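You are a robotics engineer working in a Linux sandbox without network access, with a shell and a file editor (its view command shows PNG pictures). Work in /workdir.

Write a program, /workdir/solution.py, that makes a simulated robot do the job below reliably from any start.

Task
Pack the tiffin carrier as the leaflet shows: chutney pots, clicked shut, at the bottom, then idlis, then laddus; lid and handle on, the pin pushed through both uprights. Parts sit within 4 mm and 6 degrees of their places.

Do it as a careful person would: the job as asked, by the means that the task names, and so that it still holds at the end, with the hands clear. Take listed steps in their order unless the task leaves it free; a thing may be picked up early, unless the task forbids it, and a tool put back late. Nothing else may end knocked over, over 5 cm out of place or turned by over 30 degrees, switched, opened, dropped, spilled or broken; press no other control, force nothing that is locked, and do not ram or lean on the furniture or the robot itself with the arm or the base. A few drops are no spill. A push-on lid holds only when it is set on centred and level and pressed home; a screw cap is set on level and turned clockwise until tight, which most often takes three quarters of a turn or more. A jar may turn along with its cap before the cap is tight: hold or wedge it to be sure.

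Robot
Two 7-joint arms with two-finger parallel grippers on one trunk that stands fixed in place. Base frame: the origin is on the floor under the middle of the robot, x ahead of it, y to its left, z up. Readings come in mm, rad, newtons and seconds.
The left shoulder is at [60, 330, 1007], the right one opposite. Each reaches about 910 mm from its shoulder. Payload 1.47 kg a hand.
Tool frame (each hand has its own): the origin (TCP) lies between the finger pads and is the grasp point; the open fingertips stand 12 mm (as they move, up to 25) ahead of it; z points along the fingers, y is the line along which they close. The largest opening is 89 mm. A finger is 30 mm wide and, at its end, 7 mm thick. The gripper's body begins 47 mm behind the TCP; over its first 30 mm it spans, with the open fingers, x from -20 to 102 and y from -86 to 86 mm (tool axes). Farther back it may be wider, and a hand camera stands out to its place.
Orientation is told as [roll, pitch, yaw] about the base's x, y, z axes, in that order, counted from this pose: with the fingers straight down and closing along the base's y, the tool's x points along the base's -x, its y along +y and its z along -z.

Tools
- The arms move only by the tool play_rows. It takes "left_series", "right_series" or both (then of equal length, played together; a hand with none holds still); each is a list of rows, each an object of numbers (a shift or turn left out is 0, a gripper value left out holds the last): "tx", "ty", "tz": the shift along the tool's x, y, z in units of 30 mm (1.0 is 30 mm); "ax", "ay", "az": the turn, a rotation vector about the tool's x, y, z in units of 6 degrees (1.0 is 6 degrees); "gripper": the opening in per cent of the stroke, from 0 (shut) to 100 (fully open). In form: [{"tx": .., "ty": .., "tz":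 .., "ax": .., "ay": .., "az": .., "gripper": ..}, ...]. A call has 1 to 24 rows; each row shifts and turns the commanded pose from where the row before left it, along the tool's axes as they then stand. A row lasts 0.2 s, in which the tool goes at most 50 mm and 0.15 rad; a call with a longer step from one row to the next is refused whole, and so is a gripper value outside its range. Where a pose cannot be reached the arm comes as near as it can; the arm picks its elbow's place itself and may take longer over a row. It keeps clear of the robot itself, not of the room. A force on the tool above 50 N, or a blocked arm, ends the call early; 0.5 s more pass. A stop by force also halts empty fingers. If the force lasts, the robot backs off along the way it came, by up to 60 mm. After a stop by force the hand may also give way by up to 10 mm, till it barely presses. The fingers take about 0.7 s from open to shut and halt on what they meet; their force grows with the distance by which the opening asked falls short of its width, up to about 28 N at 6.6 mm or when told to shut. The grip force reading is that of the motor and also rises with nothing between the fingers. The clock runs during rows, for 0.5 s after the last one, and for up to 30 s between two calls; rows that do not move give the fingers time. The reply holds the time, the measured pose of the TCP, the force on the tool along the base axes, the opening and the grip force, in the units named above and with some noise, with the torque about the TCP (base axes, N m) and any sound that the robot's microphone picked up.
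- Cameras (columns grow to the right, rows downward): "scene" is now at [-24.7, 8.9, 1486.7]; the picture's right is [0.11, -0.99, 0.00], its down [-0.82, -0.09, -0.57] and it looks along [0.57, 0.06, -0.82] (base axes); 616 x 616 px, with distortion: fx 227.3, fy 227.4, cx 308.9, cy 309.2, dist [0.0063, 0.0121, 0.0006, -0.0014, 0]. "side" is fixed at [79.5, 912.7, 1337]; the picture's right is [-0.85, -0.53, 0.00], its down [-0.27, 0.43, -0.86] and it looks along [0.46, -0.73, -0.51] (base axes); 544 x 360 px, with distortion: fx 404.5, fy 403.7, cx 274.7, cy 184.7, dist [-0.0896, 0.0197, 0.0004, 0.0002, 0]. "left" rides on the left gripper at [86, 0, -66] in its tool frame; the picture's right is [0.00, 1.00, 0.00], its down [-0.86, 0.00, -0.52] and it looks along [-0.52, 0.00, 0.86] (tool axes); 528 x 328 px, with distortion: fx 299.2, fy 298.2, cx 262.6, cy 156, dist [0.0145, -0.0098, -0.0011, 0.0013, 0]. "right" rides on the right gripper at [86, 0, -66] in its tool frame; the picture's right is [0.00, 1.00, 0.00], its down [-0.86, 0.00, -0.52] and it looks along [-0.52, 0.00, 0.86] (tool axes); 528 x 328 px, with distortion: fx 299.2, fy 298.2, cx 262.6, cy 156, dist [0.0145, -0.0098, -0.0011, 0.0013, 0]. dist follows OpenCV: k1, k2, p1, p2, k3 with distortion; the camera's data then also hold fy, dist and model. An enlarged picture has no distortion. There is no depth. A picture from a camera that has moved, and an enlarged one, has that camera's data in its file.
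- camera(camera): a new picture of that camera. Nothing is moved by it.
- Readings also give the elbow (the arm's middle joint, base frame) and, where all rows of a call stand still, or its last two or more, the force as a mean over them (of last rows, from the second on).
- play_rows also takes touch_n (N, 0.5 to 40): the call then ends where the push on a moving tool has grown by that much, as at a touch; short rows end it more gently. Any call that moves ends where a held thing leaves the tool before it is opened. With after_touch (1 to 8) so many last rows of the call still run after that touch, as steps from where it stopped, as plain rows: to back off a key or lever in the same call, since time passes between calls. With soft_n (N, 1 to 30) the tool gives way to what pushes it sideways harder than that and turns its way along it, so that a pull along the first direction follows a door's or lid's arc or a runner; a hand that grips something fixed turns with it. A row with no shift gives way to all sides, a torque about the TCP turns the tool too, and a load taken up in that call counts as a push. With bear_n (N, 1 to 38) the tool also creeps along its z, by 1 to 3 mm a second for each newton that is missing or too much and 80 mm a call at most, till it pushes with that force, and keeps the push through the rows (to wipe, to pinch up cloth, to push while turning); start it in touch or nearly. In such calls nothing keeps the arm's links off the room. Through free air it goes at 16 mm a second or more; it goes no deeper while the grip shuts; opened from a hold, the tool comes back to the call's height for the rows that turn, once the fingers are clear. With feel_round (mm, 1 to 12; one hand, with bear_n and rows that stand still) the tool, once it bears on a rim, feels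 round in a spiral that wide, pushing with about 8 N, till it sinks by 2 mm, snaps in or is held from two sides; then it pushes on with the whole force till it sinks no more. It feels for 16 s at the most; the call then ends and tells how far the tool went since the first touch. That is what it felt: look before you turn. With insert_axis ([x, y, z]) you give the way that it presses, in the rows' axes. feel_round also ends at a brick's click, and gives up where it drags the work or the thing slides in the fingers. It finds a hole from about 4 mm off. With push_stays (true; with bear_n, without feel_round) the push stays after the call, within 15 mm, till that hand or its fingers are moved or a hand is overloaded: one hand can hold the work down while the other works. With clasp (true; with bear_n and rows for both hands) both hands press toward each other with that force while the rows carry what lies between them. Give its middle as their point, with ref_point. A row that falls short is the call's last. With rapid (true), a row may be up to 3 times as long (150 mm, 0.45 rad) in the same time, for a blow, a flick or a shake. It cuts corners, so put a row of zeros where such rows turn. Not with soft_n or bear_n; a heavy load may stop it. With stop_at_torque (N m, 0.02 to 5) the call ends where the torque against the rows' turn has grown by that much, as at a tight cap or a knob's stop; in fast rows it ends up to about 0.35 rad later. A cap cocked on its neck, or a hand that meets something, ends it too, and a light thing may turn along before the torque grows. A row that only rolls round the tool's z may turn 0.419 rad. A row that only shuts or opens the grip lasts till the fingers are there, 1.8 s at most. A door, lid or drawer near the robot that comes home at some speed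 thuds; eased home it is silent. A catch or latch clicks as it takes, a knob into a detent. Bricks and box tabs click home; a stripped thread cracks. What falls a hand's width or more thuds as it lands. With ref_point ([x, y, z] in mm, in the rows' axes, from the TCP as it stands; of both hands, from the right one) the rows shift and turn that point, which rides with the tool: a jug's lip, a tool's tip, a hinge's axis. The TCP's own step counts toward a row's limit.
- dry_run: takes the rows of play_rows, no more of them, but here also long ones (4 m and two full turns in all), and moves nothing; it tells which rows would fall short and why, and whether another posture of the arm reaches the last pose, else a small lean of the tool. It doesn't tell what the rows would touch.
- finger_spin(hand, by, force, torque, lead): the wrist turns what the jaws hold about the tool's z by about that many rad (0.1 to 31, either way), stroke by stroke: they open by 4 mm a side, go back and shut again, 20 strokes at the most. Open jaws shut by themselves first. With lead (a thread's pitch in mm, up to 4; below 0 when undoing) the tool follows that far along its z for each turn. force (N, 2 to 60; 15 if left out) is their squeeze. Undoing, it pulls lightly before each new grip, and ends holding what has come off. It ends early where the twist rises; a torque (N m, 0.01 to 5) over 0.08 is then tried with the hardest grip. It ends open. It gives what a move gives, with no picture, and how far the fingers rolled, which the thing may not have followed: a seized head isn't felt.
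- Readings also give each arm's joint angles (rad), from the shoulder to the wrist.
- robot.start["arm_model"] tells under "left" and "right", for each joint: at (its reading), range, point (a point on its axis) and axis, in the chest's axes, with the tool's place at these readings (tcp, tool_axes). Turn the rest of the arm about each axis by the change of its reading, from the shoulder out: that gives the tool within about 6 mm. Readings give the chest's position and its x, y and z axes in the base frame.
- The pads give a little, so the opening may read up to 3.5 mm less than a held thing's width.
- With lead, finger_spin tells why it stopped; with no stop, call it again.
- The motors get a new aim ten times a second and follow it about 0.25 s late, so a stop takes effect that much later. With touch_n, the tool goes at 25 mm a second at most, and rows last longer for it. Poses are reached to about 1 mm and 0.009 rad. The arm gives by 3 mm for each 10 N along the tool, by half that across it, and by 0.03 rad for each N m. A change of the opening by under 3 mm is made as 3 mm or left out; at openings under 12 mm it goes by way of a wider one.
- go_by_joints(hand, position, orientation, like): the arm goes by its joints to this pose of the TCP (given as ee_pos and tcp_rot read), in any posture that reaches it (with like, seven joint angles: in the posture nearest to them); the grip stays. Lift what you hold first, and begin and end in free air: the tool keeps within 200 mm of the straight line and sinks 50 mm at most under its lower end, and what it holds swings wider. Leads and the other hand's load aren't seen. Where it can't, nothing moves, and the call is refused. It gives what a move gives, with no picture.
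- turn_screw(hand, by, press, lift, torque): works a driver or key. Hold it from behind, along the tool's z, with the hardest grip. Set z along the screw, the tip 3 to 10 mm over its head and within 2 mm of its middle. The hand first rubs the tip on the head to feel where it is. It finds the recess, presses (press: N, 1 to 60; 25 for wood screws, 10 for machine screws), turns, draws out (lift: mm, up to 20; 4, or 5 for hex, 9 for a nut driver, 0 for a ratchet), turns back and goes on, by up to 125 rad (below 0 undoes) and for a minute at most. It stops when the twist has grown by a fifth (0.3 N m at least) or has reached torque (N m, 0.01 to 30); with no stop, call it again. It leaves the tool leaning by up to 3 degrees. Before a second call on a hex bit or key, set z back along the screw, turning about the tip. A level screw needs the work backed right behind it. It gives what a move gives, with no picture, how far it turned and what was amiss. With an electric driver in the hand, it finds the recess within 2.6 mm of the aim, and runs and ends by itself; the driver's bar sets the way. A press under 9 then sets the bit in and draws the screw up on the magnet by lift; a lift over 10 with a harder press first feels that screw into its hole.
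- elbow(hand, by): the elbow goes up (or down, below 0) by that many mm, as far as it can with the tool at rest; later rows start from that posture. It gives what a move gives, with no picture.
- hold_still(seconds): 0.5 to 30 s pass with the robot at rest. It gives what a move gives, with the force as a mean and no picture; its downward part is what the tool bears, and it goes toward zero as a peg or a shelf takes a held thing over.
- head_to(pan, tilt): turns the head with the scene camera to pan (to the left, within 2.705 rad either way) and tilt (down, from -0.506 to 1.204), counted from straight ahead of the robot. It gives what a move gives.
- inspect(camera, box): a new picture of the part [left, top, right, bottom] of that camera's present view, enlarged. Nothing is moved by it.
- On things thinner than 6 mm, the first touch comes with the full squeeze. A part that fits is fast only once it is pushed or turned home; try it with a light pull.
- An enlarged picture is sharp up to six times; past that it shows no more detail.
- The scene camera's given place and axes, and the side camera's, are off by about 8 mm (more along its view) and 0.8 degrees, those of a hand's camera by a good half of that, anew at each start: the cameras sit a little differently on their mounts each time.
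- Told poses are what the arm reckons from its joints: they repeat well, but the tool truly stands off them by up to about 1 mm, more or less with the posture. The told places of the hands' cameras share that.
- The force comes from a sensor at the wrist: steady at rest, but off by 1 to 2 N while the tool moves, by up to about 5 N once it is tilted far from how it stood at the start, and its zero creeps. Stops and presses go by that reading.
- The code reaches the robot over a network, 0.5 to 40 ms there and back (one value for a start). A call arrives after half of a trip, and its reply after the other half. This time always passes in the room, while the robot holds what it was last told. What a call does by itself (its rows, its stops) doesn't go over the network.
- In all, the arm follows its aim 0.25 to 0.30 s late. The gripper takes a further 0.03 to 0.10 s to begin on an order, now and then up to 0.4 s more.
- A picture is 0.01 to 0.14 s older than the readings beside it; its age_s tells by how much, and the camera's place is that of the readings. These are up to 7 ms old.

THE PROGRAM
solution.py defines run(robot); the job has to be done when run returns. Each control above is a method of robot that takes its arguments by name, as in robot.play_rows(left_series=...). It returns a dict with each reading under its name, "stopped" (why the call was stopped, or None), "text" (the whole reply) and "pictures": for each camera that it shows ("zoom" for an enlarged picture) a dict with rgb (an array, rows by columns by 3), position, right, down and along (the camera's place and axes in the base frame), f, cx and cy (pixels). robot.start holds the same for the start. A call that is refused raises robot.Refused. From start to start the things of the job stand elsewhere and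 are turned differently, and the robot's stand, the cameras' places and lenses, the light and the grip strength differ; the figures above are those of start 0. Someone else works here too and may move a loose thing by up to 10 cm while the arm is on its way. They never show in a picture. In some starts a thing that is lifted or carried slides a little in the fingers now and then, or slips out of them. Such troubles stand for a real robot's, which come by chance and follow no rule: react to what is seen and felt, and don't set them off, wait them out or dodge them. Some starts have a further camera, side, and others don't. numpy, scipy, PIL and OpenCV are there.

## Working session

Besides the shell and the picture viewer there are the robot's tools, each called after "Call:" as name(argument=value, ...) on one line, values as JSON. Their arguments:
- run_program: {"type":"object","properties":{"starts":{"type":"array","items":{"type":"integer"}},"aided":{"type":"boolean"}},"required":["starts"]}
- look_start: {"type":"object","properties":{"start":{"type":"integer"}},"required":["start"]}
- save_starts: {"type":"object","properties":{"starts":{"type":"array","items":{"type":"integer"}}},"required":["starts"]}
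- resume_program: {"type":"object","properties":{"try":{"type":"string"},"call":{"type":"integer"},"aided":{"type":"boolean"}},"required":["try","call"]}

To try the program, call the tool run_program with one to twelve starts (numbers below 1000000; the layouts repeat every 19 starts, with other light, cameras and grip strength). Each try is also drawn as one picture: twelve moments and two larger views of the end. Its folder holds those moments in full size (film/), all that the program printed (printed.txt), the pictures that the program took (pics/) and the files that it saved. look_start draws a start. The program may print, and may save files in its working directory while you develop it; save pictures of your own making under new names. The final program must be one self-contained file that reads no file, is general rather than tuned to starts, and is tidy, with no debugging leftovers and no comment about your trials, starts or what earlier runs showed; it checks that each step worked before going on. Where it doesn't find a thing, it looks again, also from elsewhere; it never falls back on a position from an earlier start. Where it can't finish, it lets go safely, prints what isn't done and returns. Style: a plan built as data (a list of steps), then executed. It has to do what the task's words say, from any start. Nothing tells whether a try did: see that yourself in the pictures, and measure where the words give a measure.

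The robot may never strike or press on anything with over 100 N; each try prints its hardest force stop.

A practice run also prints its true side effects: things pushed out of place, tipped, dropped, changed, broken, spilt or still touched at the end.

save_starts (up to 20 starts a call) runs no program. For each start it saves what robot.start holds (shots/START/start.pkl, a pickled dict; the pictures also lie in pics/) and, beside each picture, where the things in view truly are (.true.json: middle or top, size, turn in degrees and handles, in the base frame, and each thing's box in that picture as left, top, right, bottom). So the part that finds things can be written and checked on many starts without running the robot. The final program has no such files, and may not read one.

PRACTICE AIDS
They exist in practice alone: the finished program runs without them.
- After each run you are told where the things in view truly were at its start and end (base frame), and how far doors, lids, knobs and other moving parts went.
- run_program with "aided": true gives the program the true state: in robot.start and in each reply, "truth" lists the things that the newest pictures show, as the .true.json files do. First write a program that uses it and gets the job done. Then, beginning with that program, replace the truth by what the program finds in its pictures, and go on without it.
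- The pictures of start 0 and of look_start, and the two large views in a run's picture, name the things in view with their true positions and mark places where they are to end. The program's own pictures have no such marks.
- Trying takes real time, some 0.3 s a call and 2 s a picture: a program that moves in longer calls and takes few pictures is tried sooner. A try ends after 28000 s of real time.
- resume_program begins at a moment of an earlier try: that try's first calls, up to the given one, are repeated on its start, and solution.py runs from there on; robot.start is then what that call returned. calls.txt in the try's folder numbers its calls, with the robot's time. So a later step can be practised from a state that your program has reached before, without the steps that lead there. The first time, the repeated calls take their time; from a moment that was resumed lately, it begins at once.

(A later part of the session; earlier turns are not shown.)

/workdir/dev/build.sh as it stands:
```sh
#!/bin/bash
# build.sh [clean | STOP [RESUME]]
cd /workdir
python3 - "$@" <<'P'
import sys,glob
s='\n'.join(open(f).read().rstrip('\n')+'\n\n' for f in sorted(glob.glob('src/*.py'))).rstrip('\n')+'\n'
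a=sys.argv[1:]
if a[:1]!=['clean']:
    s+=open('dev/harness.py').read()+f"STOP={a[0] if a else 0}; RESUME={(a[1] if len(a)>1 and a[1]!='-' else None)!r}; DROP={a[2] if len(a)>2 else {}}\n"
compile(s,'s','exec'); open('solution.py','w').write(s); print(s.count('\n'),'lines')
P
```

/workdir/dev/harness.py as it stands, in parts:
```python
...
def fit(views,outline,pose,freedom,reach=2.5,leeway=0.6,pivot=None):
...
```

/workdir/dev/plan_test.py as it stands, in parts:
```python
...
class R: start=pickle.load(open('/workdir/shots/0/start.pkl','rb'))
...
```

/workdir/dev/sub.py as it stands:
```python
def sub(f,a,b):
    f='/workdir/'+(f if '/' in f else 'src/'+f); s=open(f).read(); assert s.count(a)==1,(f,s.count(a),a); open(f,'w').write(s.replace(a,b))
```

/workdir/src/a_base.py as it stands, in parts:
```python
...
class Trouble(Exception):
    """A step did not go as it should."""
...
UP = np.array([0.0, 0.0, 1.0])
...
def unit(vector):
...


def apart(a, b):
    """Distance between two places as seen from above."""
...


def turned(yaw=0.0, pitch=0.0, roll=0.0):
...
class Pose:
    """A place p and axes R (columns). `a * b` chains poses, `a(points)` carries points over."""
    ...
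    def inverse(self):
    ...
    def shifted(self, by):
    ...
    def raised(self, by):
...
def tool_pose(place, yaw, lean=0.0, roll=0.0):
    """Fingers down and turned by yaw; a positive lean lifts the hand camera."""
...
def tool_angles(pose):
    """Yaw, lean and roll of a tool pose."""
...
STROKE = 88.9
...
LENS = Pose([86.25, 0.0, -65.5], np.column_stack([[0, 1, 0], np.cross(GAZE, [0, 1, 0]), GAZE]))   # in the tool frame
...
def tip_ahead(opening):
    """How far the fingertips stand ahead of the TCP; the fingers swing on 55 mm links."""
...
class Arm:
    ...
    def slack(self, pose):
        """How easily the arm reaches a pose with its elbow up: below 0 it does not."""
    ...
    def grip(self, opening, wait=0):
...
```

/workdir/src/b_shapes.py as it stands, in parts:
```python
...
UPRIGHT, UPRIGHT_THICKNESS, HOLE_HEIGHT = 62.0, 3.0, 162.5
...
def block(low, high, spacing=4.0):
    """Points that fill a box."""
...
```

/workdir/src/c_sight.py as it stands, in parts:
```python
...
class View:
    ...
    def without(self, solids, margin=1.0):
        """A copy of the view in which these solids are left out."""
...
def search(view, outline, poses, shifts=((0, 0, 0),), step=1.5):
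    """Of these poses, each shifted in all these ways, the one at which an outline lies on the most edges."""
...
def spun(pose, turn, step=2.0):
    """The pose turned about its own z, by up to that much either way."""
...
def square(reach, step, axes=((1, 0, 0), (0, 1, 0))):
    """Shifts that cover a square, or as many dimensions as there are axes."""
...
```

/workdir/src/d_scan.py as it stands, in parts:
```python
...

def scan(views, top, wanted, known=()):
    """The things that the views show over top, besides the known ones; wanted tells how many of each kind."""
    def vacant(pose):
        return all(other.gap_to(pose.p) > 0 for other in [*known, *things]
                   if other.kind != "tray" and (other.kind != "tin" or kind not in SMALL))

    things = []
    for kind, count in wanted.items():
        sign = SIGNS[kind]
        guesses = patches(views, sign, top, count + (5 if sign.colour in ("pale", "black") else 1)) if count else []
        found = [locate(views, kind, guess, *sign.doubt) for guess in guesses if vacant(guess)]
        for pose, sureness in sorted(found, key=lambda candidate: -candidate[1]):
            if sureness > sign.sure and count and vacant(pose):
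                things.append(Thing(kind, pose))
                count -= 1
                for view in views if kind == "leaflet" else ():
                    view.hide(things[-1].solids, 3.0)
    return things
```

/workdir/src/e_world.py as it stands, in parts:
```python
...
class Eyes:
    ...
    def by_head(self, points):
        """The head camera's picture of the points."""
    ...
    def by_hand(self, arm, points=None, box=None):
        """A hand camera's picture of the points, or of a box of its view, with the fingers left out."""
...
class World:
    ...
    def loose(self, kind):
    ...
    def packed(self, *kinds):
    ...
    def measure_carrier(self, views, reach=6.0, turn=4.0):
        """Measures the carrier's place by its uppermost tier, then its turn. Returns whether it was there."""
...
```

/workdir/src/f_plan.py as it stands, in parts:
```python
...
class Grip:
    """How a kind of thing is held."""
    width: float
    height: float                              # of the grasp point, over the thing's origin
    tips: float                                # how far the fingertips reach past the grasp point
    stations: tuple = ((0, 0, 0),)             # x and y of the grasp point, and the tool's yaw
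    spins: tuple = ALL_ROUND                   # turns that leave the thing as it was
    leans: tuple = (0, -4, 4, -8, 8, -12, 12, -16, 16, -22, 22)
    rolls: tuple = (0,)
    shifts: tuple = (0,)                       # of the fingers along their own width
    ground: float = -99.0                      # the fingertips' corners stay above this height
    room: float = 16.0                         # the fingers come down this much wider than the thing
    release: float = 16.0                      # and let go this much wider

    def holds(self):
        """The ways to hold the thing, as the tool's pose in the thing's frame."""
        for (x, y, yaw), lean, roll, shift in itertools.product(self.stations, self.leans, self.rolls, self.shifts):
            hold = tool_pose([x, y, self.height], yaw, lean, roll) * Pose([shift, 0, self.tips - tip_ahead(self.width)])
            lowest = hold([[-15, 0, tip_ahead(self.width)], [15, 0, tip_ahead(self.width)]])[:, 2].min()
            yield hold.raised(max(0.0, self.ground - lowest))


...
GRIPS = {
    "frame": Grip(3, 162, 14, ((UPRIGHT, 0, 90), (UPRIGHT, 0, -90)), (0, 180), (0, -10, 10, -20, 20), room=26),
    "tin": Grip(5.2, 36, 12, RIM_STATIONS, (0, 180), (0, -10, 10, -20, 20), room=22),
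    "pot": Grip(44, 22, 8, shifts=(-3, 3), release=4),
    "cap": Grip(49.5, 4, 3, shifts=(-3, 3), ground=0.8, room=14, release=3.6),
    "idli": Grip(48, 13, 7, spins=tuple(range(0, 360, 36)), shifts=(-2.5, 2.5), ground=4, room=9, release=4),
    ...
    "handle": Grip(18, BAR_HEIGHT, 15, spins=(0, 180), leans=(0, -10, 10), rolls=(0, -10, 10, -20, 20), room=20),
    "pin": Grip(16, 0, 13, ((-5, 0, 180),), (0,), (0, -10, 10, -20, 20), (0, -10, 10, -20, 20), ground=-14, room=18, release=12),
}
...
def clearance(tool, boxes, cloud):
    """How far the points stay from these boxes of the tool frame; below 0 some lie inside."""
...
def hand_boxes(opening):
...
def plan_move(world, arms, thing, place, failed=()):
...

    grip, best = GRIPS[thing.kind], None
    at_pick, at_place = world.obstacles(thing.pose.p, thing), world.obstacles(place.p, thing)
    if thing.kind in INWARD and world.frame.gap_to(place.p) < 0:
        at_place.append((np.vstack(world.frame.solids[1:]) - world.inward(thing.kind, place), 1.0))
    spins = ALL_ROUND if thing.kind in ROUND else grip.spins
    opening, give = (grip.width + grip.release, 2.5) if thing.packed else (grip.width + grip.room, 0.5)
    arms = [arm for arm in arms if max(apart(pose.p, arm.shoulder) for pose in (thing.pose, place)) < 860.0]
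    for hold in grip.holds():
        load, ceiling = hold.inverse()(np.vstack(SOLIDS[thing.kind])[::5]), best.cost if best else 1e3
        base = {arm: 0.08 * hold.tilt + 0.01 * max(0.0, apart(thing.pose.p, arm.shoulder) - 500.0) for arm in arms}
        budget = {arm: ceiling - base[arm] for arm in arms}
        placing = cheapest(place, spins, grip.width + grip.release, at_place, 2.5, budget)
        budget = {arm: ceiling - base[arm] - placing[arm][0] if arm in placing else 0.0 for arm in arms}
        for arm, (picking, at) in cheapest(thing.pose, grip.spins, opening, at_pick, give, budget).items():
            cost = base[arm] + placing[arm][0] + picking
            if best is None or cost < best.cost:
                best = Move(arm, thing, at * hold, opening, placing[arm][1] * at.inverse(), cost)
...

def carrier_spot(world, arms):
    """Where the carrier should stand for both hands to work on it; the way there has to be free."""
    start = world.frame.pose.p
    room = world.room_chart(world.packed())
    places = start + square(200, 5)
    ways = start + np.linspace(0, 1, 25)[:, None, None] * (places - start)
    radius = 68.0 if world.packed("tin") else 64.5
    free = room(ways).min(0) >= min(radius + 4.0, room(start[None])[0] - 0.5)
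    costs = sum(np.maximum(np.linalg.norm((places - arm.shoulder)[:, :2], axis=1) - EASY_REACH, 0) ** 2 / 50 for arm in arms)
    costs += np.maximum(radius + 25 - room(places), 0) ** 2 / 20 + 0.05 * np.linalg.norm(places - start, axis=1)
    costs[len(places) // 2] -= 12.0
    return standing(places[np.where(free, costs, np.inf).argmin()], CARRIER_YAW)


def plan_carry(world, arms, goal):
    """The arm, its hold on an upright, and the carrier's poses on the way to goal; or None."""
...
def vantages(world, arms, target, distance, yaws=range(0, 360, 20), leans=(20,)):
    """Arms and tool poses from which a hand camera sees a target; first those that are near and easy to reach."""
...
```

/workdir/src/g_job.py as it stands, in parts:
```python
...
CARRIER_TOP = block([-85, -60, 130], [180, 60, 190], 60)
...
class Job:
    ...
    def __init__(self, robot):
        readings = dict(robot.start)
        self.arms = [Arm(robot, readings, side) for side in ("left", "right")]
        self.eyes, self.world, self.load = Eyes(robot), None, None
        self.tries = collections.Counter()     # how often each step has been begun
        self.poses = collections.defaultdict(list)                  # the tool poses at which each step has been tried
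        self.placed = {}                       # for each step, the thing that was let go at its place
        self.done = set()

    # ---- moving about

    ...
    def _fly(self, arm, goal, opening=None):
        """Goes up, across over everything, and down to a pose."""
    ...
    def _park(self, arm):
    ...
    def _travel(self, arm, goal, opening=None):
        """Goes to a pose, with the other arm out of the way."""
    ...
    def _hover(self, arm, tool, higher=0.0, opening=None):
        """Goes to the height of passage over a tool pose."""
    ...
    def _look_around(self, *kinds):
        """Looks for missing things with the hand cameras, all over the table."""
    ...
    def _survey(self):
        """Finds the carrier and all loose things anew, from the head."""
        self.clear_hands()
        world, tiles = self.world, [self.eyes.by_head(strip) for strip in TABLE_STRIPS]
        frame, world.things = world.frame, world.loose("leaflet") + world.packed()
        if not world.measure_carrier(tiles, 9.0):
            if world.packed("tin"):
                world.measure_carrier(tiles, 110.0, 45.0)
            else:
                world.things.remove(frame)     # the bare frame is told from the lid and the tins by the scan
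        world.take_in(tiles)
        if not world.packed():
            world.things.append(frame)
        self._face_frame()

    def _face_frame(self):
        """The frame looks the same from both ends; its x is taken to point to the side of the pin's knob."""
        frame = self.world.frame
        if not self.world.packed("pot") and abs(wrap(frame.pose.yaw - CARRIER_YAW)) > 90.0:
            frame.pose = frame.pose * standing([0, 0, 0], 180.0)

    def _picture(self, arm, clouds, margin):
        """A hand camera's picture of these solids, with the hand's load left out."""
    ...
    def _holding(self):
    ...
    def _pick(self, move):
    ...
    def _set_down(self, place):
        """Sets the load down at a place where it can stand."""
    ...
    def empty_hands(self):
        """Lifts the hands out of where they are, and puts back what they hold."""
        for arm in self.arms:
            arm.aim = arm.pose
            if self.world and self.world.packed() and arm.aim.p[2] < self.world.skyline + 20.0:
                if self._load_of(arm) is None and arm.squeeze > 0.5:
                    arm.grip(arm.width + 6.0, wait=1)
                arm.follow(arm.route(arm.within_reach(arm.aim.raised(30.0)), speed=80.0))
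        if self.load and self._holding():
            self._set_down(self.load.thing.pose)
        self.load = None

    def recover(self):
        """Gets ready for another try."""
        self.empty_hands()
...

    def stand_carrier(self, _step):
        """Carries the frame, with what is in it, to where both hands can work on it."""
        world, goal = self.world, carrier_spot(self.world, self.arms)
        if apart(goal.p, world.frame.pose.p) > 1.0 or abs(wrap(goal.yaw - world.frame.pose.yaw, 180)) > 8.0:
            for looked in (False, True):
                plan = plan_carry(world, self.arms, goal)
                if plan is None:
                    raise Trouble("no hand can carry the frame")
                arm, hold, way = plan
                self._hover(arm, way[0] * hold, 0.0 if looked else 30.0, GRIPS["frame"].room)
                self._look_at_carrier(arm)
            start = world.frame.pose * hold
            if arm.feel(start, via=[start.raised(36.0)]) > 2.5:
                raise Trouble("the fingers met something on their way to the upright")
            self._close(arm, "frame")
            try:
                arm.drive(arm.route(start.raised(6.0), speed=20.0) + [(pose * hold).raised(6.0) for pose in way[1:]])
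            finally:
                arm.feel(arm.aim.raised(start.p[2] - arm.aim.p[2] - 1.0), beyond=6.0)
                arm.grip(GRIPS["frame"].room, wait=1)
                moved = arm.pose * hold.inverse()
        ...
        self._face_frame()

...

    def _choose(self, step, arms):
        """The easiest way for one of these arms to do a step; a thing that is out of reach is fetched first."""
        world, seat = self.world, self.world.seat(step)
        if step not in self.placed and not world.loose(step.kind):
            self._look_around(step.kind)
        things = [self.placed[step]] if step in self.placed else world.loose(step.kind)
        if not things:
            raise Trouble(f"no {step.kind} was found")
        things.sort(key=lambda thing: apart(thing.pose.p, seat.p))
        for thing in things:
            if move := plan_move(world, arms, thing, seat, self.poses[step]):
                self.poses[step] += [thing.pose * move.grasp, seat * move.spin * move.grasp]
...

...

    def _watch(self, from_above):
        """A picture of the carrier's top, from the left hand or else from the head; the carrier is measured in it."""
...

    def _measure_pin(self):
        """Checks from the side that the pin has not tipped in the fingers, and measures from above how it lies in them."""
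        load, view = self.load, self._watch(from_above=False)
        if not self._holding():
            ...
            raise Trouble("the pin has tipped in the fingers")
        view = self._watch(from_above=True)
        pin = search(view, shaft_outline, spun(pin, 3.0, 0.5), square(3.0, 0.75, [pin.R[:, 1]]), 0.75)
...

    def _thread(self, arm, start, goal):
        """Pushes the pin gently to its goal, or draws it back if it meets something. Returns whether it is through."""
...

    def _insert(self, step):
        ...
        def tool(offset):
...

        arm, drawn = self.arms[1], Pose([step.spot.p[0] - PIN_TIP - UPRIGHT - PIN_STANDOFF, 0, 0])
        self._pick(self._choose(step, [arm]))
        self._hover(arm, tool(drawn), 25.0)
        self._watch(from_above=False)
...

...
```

```bash
cd /workdir; cp -r src /tmp/src_old5; python3 - <<'E'
exec(open('dev/sub.py').read())
# holds keep off the table
sub('f_plan.py','''    def holds(self):
        """The ways to hold the thing, as the tool's pose in the thing's frame."""
        for (x, y, yaw), lean, roll, shift in itertools.product(self.stations, self.leans, self.rolls, self.shifts):
            hold = tool_pose([x, y, self.height], yaw, lean, roll) * Pose([shift, 0, self.tips - tip_ahead(self.width)])
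            lowest = hold([[-15, 0, tip_ahead(self.width)], [15, 0, tip_ahead(self.width)]])[:, 2].min()
            yield hold.raised(max(0.0, self.ground - lowest))
''','''    def holds(self, over_table=0.0):
        """The ways to hold a thing that lies so high, as the tool's pose in the thing's frame."""
        tips = square(1.0, 1.0) * [15.0, (self.width + self.room) / 2 + 6.7, 0] + tip_ahead(self.width) * UP
        for (x, y, yaw), lean, roll, shift in itertools.product(self.stations, self.leans, self.rolls, self.shifts):
            hold = tool_pose([x, y, self.height], yaw, lean, roll) * Pose([shift, 0, self.tips - tip_ahead(self.width)])
            lift = max(0.0, max(self.ground, 0.8 - over_table) - hold(tips)[:, 2].min())
            if self.tips - lift > self.least:
                yield hold.raised(lift)
''')
sub('f_plan.py','''    room: float = 16.0 ''','''    least: float = -99.0                       # and still reach this far past the grasp point
    room: float = 16.0 ''')
sub('f_plan.py','ground=-14, room=18','least=3.5, room=18')
sub('f_plan.py','    for hold in grip.holds():\n        load, ceiling','    for hold in grip.holds(thing.pose.p[2] - world.z):\n        load, ceiling')
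sub('f_plan.py','''def carrier_spot(world, arms):
    """Where the carrier should stand for both hands to work on it; the way there has to be free."""''','''def carrier_spot(world, arms, shunned=None):
    """Where the carrier should stand for both hands to work on it, away from a shunned spot; the way has to be free."""''')
sub('f_plan.py','''    costs[len(places) // 2] -= 12.0
''','''    costs[len(places) // 2] -= 12.0
    if shunned is not None:
        gaps = np.linalg.norm((ways - shunned)[..., :2], axis=-1)
        costs += 20.0 * (np.maximum(190.0 - gaps[-1], 0) + gaps[0] - gaps.min(0))
''')
sub('d_scan.py','''def scan(views''','''def pin_seen(beside, above, pose):
    """Measures the pin, which may have sunk or tipped, from two sides; also returns how sure that is."""
    pose = search(above, shaft_outline, spun(pose, 6.0, 0.5), square(9.0, 0.75, [pose.R[:, 1]]), 0.75)
    pitches = [pose * Pose([0, 0, 0], turned(pitch=pitch)) for pitch in np.arange(-12, 12.1, 0.5)]
    pose = search(beside, shaft_outline, pitches, square(12.0, 0.75, [unit(above.camera.p - pose([75, 0, 0]))]), 0.75)
    pose = search(above, pin_outline, [pose], square(9.0, 0.75, [pose.R[:, 0]]), 0.75)
    return fit([beside, above], pin_outline, pose, (2, 2, 3, 0, 3, 2), 1.5)[:2]


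def scan(views''')
s=open('src/g_job.py').read()
a=s.index('    def _watch(self, from_above):'); b=s.index('    def _thread(self')
s=s[:a]+'''    def _watch(self, side=None):
        """Measures the carrier from the head, or with the left hand from "above" or "beside" it. Returns the picture."""
        world, (watcher, holder) = self.world, self.arms
        hand = [holder.pose(block(*corners, 8.0)) for corners in hand_boxes(round(holder.width))]
        frame = world.frame.pose
        if side:
            arm, pose = pin_vantage(world, [watcher], frame * Pose([0, 0, HOLE_HEIGHT]), side, np.vstack(hand))
            self._fly(arm, pose, STROKE)
            view = self.eyes.by_hand(arm, frame(CARRIER_TOP))
        self._park(watcher)
        view = (view if side else self.eyes.by_head(frame(CARRIER_TOP))).without(hand)
        if not world.measure_carrier([view], 8.0):
            raise Trouble("the carrier is not where it was")
        return view

    def _measure_pin(self):
        """Measures how the pin lies in the fingers, with the carrier as the mark that both pictures share."""
        load, beside = self.load, self._watch("beside")
        mark, above = self.world.frame.pose.p, self._watch("above")
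        beside.camera = beside.camera.shifted(self.world.frame.pose.p - mark)
        if not self._holding():
            raise Trouble("the pin slipped from the fingers")
        pose, sureness = pin_seen(beside, above, load.arm.pose * load.inside)
        if sureness < 0.25:
            raise Trouble("the pin is not seen clearly")
        load.inside = load.arm.pose.inverse() * pose

    def _examine(self, pin):
        """Measures a pin that may have left its stand."""
        views = []
        for side in ("beside", "above"):
            arm, pose = pin_vantage(self.world, self.arms, pin.pose, side)
            self._travel(arm, pose, STROKE)
            views.append(self._picture(arm, pin.solids, 20.0))
        pose, sureness = pin_seen(*views, pin.pose)
        if sureness < 0.25:
            raise Trouble("the pin is not seen clearly")
        pin.pose = pose

'''+s[b:]
s=s.replace('self._watch(from_above=False)','self._watch()').replace('self._watch(from_above=True)','self._watch("above")')
s=s.replace('''        self._pick(self._choose(step, [arm]))
        self._hover(arm, tool(drawn), 25.0)''','''        if self.tries[step] > 1:
            self._examine(self._candidates(step)[0])
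        self._pick(self._choose(step, [arm]))
        self._hover(arm, tool(drawn), 25.0)''')
s=s.replace('''    def _choose(self, step, arms):
        """The easiest way for one of these arms to do a step; a thing that is out of reach is fetched first."""
        world, seat = self.world, self.world.seat(step)
        if step not in self.placed and not world.loose(step.kind):
            self._look_around(step.kind)
        things = [self.placed[step]] if step in self.placed else world.loose(step.kind)
        if not things:
            raise Trouble(f"no {step.kind} was found")
        things.sort(key=lambda thing: apart(thing.pose.p, seat.p))
        for thing in things:
''','''    def _candidates(self, step):
        """The things that could serve for a step, the nearest first. One that was lost may lean on the carrier."""
        world = self.world
        if step in self.placed:
            return [self.placed[step]]
        if not world.loose(step.kind):
            self._look_around(step.kind)
        if not world.loose(step.kind):
            if self.lost_at is not None and apart(self.lost_at, world.frame.pose.p) < 150.0 and not world.packed("lid"):
                self._carry(carrier_spot(world, self.arms, self.lost_at))
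            raise Trouble(f"no {step.kind} was found")
        return sorted(world.loose(step.kind), key=lambda thing: apart(thing.pose.p, world.seat(step).p))

    def _choose(self, step, arms):
        """The easiest way for one of these arms to do a step; a thing that is out of reach is fetched first."""
        world, things, seat = self.world, self._candidates(step), self.world.seat(step)
        for thing in things:
''')
s=s.replace('''    def stand_carrier(self, _step):
        """Carries the frame, with what is in it, to where both hands can work on it."""
        world, goal = self.world, carrier_spot(self.world, self.arms)
        if apart''','''    def _carry(self, goal):
        """Carries the frame, with what is in it, to a place on the table."""
        world = self.world
        if apart''')
s=s.replace('''        self._face_frame()

    # ---- packing''','''        self._face_frame()

    def stand_carrier(self, _step):
        """Stands the carrier where both hands can work on it."""
        self._carry(carrier_spot(self.world, self.arms))

    # ---- packing''')
s=s.replace('''            self._set_down(self.load.thing.pose)
        self.load = None
''','''            self._set_down(self.load.thing.pose)
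        elif self.load:
            self.lost_at = self.load.arm.pose(self.load.inside.p)
        self.load = None
''')
s=s.replace('''        self.done = set()
''','''        self.done = set()
        self.lost_at = None                    # where a thing last slipped from the fingers
''')
open('src/g_job.py','w').write(s)
open('src/f_plan.py','a').write('''

def pin_vantage(world, arms, line, side, other_hand=None):
    """An arm and its tool pose for looking at the pin, which lies along that pose's x, from "above" or "beside" it."""
    def slant(choice):
        _, y, z = (line.inverse() * choice[1])(LENS.p)
        return abs(np.degrees(np.arctan2(abs(y), z)) - (45.0 if side == "beside" else 0.0)) // 8.0

    target = line([90.0 if side == "beside" else 30.0, 0, 0])
    found = [(arm, pose) for arm, pose in vantages(world, arms, target, 300.0, leans=(-15, 0, 15, 30))
             if other_hand is None or clearance(pose, hand_boxes(STROKE), other_hand) > 15.0]
    if not found:
        raise Trouble("no hand finds a place to look at the pin from")
    return min(found, key=slant)
''')
E
grep -n "pin" src/f_plan.py | head; cat > /tmp/p2.py <<'E'
exec(open('/workdir/dev/off.py').read())
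np.set_printoptions(precision=1,suppress=True,linewidth=200)
print([ (np.round(tool_angles(h)[1:]), h.p.round(1)) for h in GRIPS['pin'].holds(16)])
print([ (np.round(tool_angles(h)[1:]), h.p.round(1)) for h in GRIPS['pin'].holds(7.6)])
E
python3 /tmp/p2.py; cat dev/plan_test.py | head -40
```

```text
4:CARRIER_YAW = -90.0                            # the pin then goes in from the right
15:    spins: tuple = ALL_ROUND                   # turns that leave the thing as it was
41:    "idli": Grip(48, 13, 7, spins=tuple(range(0, 360, 36)), shifts=(-2.5, 2.5), ground=4, room=9, release=4),
42:    "laddu": Grip(38, 17, 7, spins=tuple(range(0, 360, 36)), shifts=(-4, 4), room=10, release=4),
44:    "handle": Grip(18, BAR_HEIGHT, 15, spins=(0, 180), leans=(0, -10, 10), rolls=(0, -10, 10, -20, 20), room=20),
45:    "pin": Grip(16, 0, 13, ((-5, 0, 180),), (0,), (0, -10, 10, -20, 20), (0, -10, 10, -20, 20), least=3.5, room=18, release=12),
56:    spin: Pose                                 # the thing in the frame of its place
136:    spins = ALL_ROUND if thing.kind in ROUND else grip.spins
143:        placing = cheapest(place, spins, grip.width + grip.release, at_place, 2.5, budget)
145:        for arm, (picking, at) in cheapest(thing.pose, grip.spins, opening, at_pick, give, budget).items():
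[(array([0., 0.]), array([-5.,  0., 12.])), (array([  0., -10.]), array([-5. , -2.1, 13.5])), (array([ 0., 10.]), array([-5. ,  2.1, 13.5])), (array([  0., -20.]), array([-5. , -4.1, 16.4])), (array([ 0., 20.]), array([-5. ,  4.1, 16.4])), (array([-10.,   0.]), array([-2.9, -0. , 12. ])), (array([-10., -10.]), array([-2.9, -2.1, 15.7])), (array([-10.,  10.]), array([-2.9,  2.1, 15.7])), (array([-10., -20.]), array([-3. , -4.1, 18.5])), (array([-10.,  20.]), array([-3. ,  4.1, 18.5])), (array([10.,  0.]), array([-7.1,  0. , 12. ])), (array([ 10., -10.]), array([-7.1, -2.1, 15.7])), (array([10., 10.]), array([-7.1,  2.1, 15.7])), (array([ 10., -20.]), array([-7. , -4.1, 18.5])), (array([10., 20.]), array([-7. ,  4.1, 18.5])), (array([-20.,   0.]), array([-0.9, -0. , 13.4])), (array([-20., -10.]), array([-1. , -2.1, 16.9])), (array([-20.,  10.]), array([-1. ,  2.1, 16.9])), (array([-20., -20.]), array([-1.1, -4.1, 19.6])), (array([-20.,  20.]), array([-1.1,  4.1, 19.6])), (array([20.,  0.]), array([-9.1,  0. , 13.4])), (array([ 20., -10.]), array([-9. , -2.1, 16.9])), (array([20., 10.]), array([-9. ,  2.1, 16.9])), (array([ 20., -20.]), array([-8.9, -4.1, 19.6])), (array([20., 20.]), array([-8.9,  4.1, 19.6]))]
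[(array([0., 0.]), array([-5. ,  0. , 18.2])), (array([-10.,   0.]), array([-2.9, -0. , 20.4])), (array([10.,  0.]), array([-7.1,  0. , 20.4]))]
exec(open('/workdir/dev/off.py').read())
import re
W=pickle.load(open('/workdir/dev/worlds.pkl','rb')); W={k%19:v for k,v in W.items()}
for f in sorted(glob.glob('/workdir/runs/*/state01.pkl')): W.setdefault(int(re.search(r'start(\d+)',f)[1])%19,pickle.load(open(f,'rb')))
class R: start=pickle.load(open('/workdir/shots/0/start.pkl','rb'))
want=[int(a) for a in sys.argv[1:] if a.isdigit()]
for n in sorted(W):
    if want and n not in want: continue
    d=W[n]; job=Job(R()); w=job.world=World(d['top']); w.things=[Thing(a,Pose(p,Rm),b) for a,p,Rm,b in d['things']]
    out=[]; t0=time.time(); slow=0
    def pick(move): job.load=Load(move.arm,move.thing,move.grasp.inverse()); out.append('FETCH'+move.arm.side[0])
    def setdown(goal): job.load.thing.pose=goal; job.load=None
    job.stand_carrier=lambda s:None; job._pick=pick; job._set_down=setdown
    for step in PLAN[1:-1]:
        t1=time.time()
        try:
            if step.action is Job.stand_carrier:
                goal=carrier_spot(w,job.arms); dist=apart(goal.p,w.frame.pose.p); turn=wrap(goal.yaw-w.frame.pose.yaw,180)
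                if dist>1 or abs(turn)>8:
                    plan=plan_carry(w,job.arms,goal)
                    if plan is None: out.append(f'NOCARRY({dist:.0f},{turn:.0f})')
                    else: w.move_carrier(w.frame,plan[2][-1]); out.append(f'[{plan[0].side[0]} {dist:.0f}mm {turn:.0f} -> {goal.p[0]:.0f},{goal.p[1]:.0f}]')
                job._face_frame()
            else:
                m=job._choose(step,job.arms[1:] if step.kind=="pin" else job.arms); m.thing.pose=w.seat(step)*m.spin; m.thing.packed=True
                out.append(f'{step.kind[:3]}:{m.arm.side[0]}{m.grasp.tilt:.0f}/{m.cost:.0f}')
                if step.kind in SMALL:
                    g=GRIPS[step.kind]; tool=m.thing.pose*m.grasp; gap=lambda ts,o:min([clearance(tool,hand_boxes(o),c) for c in solids_of(ts)]+[20])
                    others=[t for t in w.packed(*SMALL) if t is not m.thing]
                    out[-1]+='(w%.1f n%.1f u%.0f)'%(gap([w.tier],g.width),gap(others,g.width),gap([w.frame],g.width))
                if step.kind=='pin':
                    drawn=Pose([-(PIN_TIP-step.spot.p[0]+UPRIGHT+12),0,0]); tool=w.seat(step)*drawn*m.grasp
                    hand=np.vstack([tool(block(*c,8.)) for c in hand_boxes(16)]); wa=job.arms[m.arm is job.arms[0]]
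                    L=[p for _,p in vantages(w,[wa],w.frame.pose([30,0,HOLE_HEIGHT]),300.,range(180,281,20),(0,15,30)) if clearance(p,hand_boxes(STROKE),hand)>15]; out.append(f'slack{m.arm.slack(tool):.0f} watch{len(L)} over{len(vantages(w,job.arms,w.frame.pose.p+120*UP,260.))}')
        except Trouble as e: out.append('!!'+str(e))
        slow=max(slow,time.time()-t1)
    print(n,f'{time.time()-t0:.0f}s/{slow:.0f}',' '.join(out),flush=True)
```

```bash
cd /workdir; python3 - <<'E'
exec(open('dev/sub.py').read())
s=open('dev/plan_test.py').read()
a=s.index("                    L=[p for _,p in vantages"); b=s.index("        except Trouble")
s=s[:a]+'''                    out.append(f'slack{m.arm.slack(tool):.0f}')
                    for line,arms,h in ((w.frame.pose*Pose([0,0,HOLE_HEIGHT]),[wa],hand),(PIN0,job.arms,None)):
                        for side in ('beside','above'):
                            ar,p=pin_vantage(w,arms,line,side,h); out.append(f'{side[0]}{ar.side[0]}{np.round((line.inverse()*p)(LENS.p))}{np.round(tool_angles(p)[:2])}s{ar.slack(p):.0f}')
'''+s[b:]
s=s.replace("    out=[]; t0","    PIN0=w.loose('pin')[0].pose; out=[]; t0")
s=s.replace("            else:\n                m=job._choose","            elif 'pin' in sys.argv and step.kind!='pin':\n                t=w.loose(step.kind)[0]; t.pose=w.seat(step); t.packed=True\n            else:\n                m=job._choose")
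open('dev/plan_test.py','w').write(s)
E
python3 dev/plan_test.py pin | sed 's/  */ /g; s/\. / /g; s/\.\]/]/g'
```

```text
0 0s/0 [l 47mm 3 -> 593,41] [l 111mm 0 -> 503,106] pin:r0/3 slack90 bl[ 90 -216 208][ 0 -15]s55 al[ 35 -3 300][60 30]s81 !!no hand finds a place to look at the pin from
1 0s/0 [l 78mm -85 -> 626,56] pin:r0/3 slack90 bl[ 90 -216 208][ 0 -15]s43 al[ 36 1 300][100 30]s75 !!no hand finds a place to look at the pin from
2 0s/0 [l 104mm -67 -> 605,103] pin:r0/3 slack90 bl[ 90 -216 208][ 0 -15]s38 al[ 36 1 300][100 30]s82 !!no hand finds a place to look at the pin from
3 1s/0 [l 0mm 88 -> 493,124] pin:r14/5 slack87 bl[ 90 -216 208][ 0 -15]s54 al[ 35 -3 300][60 30]s85 !!no hand finds a place to look at the pin from
4 1s/0 [l 63mm -64 -> 648,-7] [r 103mm 0 -> 558,43] pin:r0/3 slack90 bl[ 90 -216 208][ 0 -15]s55 al[ 36 -1 300][80 30]s78 !!no hand finds a place to look at the pin from
5 0s/0 [l 45mm -18 -> 585,4] pin:r0/3 slack90 bl[ 90 -216 208][ 0 -15]s57 al[ 36 1 300][100 30]s82 !!no hand finds a place to look at the pin from
6 0s/0 pin:r0/3 slack90 bl[ 101 -216 208][ 0 -15]s55 al[ 36 -1 300][80 30]s76 !!no hand finds a place to look at the pin from
7 0s/0 [l 86mm -50 -> 549,53] pin:r0/3 slack90 bl[ 90 -216 208][ 0 -15]s55 al[ 36 -1 300][80 30]s83 !!no hand finds a place to look at the pin from
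8 1s/0 [l 185mm -17 -> 548,138] [l 57mm 0 -> 508,98] pin:r0/3 slack90 bl[ 90 -216 208][ 0 -15]s56 al[ 35 -3 300][60 30]s76 !!no hand finds a place to look at the pin from
9 1s/0 [l 97mm -55 -> 612,37] [l 159mm 0 -> 492,142] pin:r0/3 slack90 bl[ 90 -216 208][ 0 -15]s51 al[ 35 -3 300][60 30]s85 !!no hand finds a place to look at the pin from
10 1s/0 [l 120mm 18 -> 602,19] [l 103mm 0 -> 532,94] pin:r0/3 slack90 bl[ 90 -216 208][ 0 -15]s52 al[ 35 -3 300][60 30]s55 !!no hand finds a place to look at the pin from
11 0s/0 [l 148mm -2 -> 594,-16] pin:r0/3 slack90 bl[ 90 -216 208][ 0 -15]s58 al[ 36 1 300][100 30]s81 !!no hand finds a place to look at the pin from
12 1s/0 [l 60mm 57 -> 574,45] [l 40mm 0 -> 539,65] pin:r0/3 slack90 bl[ 90 -216 208][ 0 -15]s55 al[ 36 -1 300][80 30]s83 !!no hand finds a place to look at the pin from
13 1s/0 [l 71mm 35 -> 653,93] [l 176mm 0 -> 488,153] pin:r0/3 slack90 bl[ 90 -216 208][ 0 -15]s50 al[ 35 -3 300][60 30]s85 !!no hand finds a place to look at the pin from
14 0s/0 [l 57mm -16 -> 531,94] pin:r0/3 slack90 bl[ 90 -216 208][ 0 -15]s52 al[ 35 -3 300][60 30]s56 !!no hand finds a place to look at the pin from
15 0s/0 [r 36mm 87 -> 580,-7] pin:r0/3 slack90 bl[ 90 -216 208][ 0 -15]s59 al[ 36 1 300][100 30]s82 !!no hand finds a place to look at the pin from
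16 0s/0 [l 83mm 83 -> 600,33] pin:r0/3 slack90 bl[ 90 -216 208][ 0 -15]s50 al[ 36 1 300][100 30]s82 !!no hand finds a place to look at the pin from
17 0s/0 [r 0mm 68 -> 586,37] pin:r0/3 slack90 bl[ 90 -216 208][ 0 -15]s52 al[ 36 -1 300][80 30]s54 !!no hand finds a place to look at the pin from
18 0s/0 pin:r10/4 slack86 bl[ 113 -215 208][ 0 -15]s62 al[ 35 -2 300][60 30]s63 !!no hand finds a place to look at the pin from
```

```bash
cd /workdir; python3 - <<'E'
exec(open('dev/sub.py').read())
sub('d_scan.py','''def pin_seen(beside, above, pose):
    """Measures the pin, which may have sunk or tipped, from two sides; also returns how sure that is."""
    pose = search(above, shaft_outline, spun(pose, 6.0, 0.5), square(9.0, 0.75, [pose.R[:, 1]]), 0.75)
''','''def pin_seen(beside, above, pose, reach):
    """Measures from two sides how the pin lies; it may have sunk or tipped, and be that far off as seen from above."""
    pose = search(above, shaft_outline, spun(pose, 4.0, 0.5), square(4.0 + reach, 0.75, [pose.R[:, 1]]), 0.75)
''')
sub('d_scan.py','''    pose = search(above, pin_outline, [pose], square(9.0, 0.75, [pose.R[:, 0]]), 0.75)
    return fit([beside, above], pin_outline, pose, (2, 2, 3, 0, 3, 2), 1.5)[:2]
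''','''    pose = search(above, pin_outline, [pose], square(reach, 0.75, [pose.R[:, 0]]), 0.75)
    pose, support, _ = fit([beside, above], pin_outline, pose, (0.1 + reach, 2, 3, 0, 3, 2), 1.5)
    if support < 0.3:
        raise Trouble("the pin is not seen clearly")
    return pose
''')
sub('g_job.py','''        pose, sureness = pin_seen(beside, above, load.arm.pose * load.inside)
        if sureness < 0.25:
            raise Trouble("the pin is not seen clearly")
        load.inside = load.arm.pose.inverse() * pose
''','''        load.inside = load.arm.pose.inverse() * pin_seen(beside, above, load.arm.pose * load.inside, 0.0)
''')
sub('g_job.py','''        pose, sureness = pin_seen(*views, pin.pose)
        if sureness < 0.25:
            raise Trouble("the pin is not seen clearly")
        pin.pose = pose
''','''        pin.pose = pin_seen(*views, pin.pose, 12.0)
''')
sub('g_job.py','pin_vantage(self.world, self.arms, pin.pose, side)','pin_vantage(self.world, self.arms, pin.pose, side, 420.0)')
sub('g_job.py','side, np.vstack(hand))','side, 300.0, np.vstack(hand))')
sub('f_plan.py','def pin_vantage(world, arms, line, side, other_hand=None):','def pin_vantage(world, arms, line, side, distance, other_hand=None):')
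sub('f_plan.py','vantages(world, arms, target, 300.0, leans','vantages(world, arms, target, distance, leans')
sub('dev/plan_test.py','pin_vantage(w,arms,line,side,h)','pin_vantage(w,arms,line,side,420. if h is None else 300.,h)')
E
python3 dev/plan_test.py pin | sed 's/  */ /g; s/\. / /g; s/\.\]/]/g' | sed 's/.*al\[[^a]*s[0-9]* b/b/' ; dev/build.sh 0 /workdir/runs/042_start56/state20.pkl "{'pin':110}"
```

```text
br[-47 270 291][ 40 -15]s64 ar[-77 46 403][80 15]s86
bl[143 298 291][-20 -15]s50 ar[-87 0 403][80 15]s82
bl[188 287 291][-20 -15]s49 ar[-72 56 403][60 15]s65
bl[280 236 291][-40 -15]s62 ar[-185 34 360][80 0]s90
br[-35 276 291][ 40 -15]s84 ar[-75 51 403][80 15]s85
br[-89 244 291][ 40 -15]s70 ar[-83 28 403][80 15]s87
br[ -2 289 291][ 40 -15]s70 ar[-84 25 403][100 15]s86
br[-91 243 291][ 40 -15]s57 ar[-84 27 403][80 15]s86
bl[149 297 291][-20 -15]s57 ar[-187 4 360][80 0]s90
br[-105 231 291][ 40 -15]s63 ar[-85 20 403][80 15]s86
bl[196 284 291][-20 -15]s66 ar[-85 21 403][80 15]s86
br[-99 237 291][ 40 -15]s80 ar[-84 23 403][80 15]s86
br[ 27 296 291][ 40 -15]s58 ar[-81 36 403][100 15]s87
bl[ 74 302 291][-20 -15]s42 ar[-186 26 360][60 0]s71
bl[277 238 291][-20 -15]s80 ar[-73 55 403][80 15]s79
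br[-95 240 291][ 20 -15]s56 ar[-84 25 403][60 15]s85
bl[130 300 291][-20 -15]s56 ar[-81 35 403][60 15]s60
br[-75 254 291][ 20 -15]s55 ar[-82 34 403][60 15]s82
br[-109 228 291][ 40 -15]s60 ar[-85 18 403][80 15]s88
2387 lines
```

Call:
resume_program(try="042_start56", call=567, aided=true)

```text
start 56: the program ran to its end; ended at 1280 s after 216 calls; force stops 0; side effects: none; picture: runs/044_start56/film.png
truly, at the start (base frame, mm): tiffin carrier frame middle [518.0, 61.0, 830.0], turned -96.0 degrees; tiffin tin middle [571.0, 278.0, 764.0], turned -42.0 degrees; tiffin tin middle [594.0, 496.0, 764.0], turned -110.0 degrees; tiffin tin middle [373.0, 439.0, 764.0], turned 79.0 degrees; green chutney pot middle [427.0, 320.0, 755.0], turned -176.0 degrees; small idli middle [632.0, -108.0, 755.0], turned -113.0 degrees; boondi laddu middle [562.0, -85.0, 761.0], turned -113.0 degrees; green chutney pot middle [441.0, 204.0, 755.0], turned -95.0 degrees; small idli middle [602.0, -179.0, 755.0], turned -113.0 degrees; boondi laddu middle [535.0, -151.0, 761.0], turned -113.0 degrees; green chutney pot middle [402.0, 108.0, 755.0], turned -117.0 degrees; small idli middle [572.0, -250.0, 755.0], turned -113.0 degrees; boondi laddu middle [507.0, -218.0, 761.0], turned -113.0 degrees; tiffin lid middle [346.0, -31.0, 749.0], turned 91.0 degrees; tiffin handle middle [398.0, -286.0, 769.0], turned 82.0 degrees; tiffin locking pin middle [327.0, -232.0, 756.0], turned 177.0 degrees
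truly, at the end (base frame, mm): tiffin carrier frame middle [396.0, -126.0, 798.0], turned -73.0 degrees; tiffin tin middle [454.0, -111.0, 798.0], turned -73.0 degrees; tiffin tin middle [369.0, -136.0, 798.0], turned -73.0 degrees; tiffin tin middle [411.0, -123.0, 798.0], turned 107.0 degrees; tiffin lid middle [338.0, -142.0, 798.0], turned -73.0 degrees; tiffin handle middle [294.0, -167.0, 779.0], turned -55.0 degrees; tiffin locking pin middle [369.0, -233.0, 772.0], turned -156.0 degrees; pin rest middle [268.0, -191.0, 749.0], turned -128.0 degrees; blue snack platter middle [588.0, -188.0, 744.0], turned -121.0 degrees
push the pin through: dropped on purpose
push the pin through: the left hand was stopped on its way: the arm fell short
push the pin through: the left hand was stopped on its way: the arm fell short
push the pin through: the pin does not go through the uprights
push the pin through: the right hand was stopped on its way: the arm fell short
push the pin through: the pin is not seen clearly
push the pin through: the pin is not seen clearly
['push the pin through', 'clear the hands']
```

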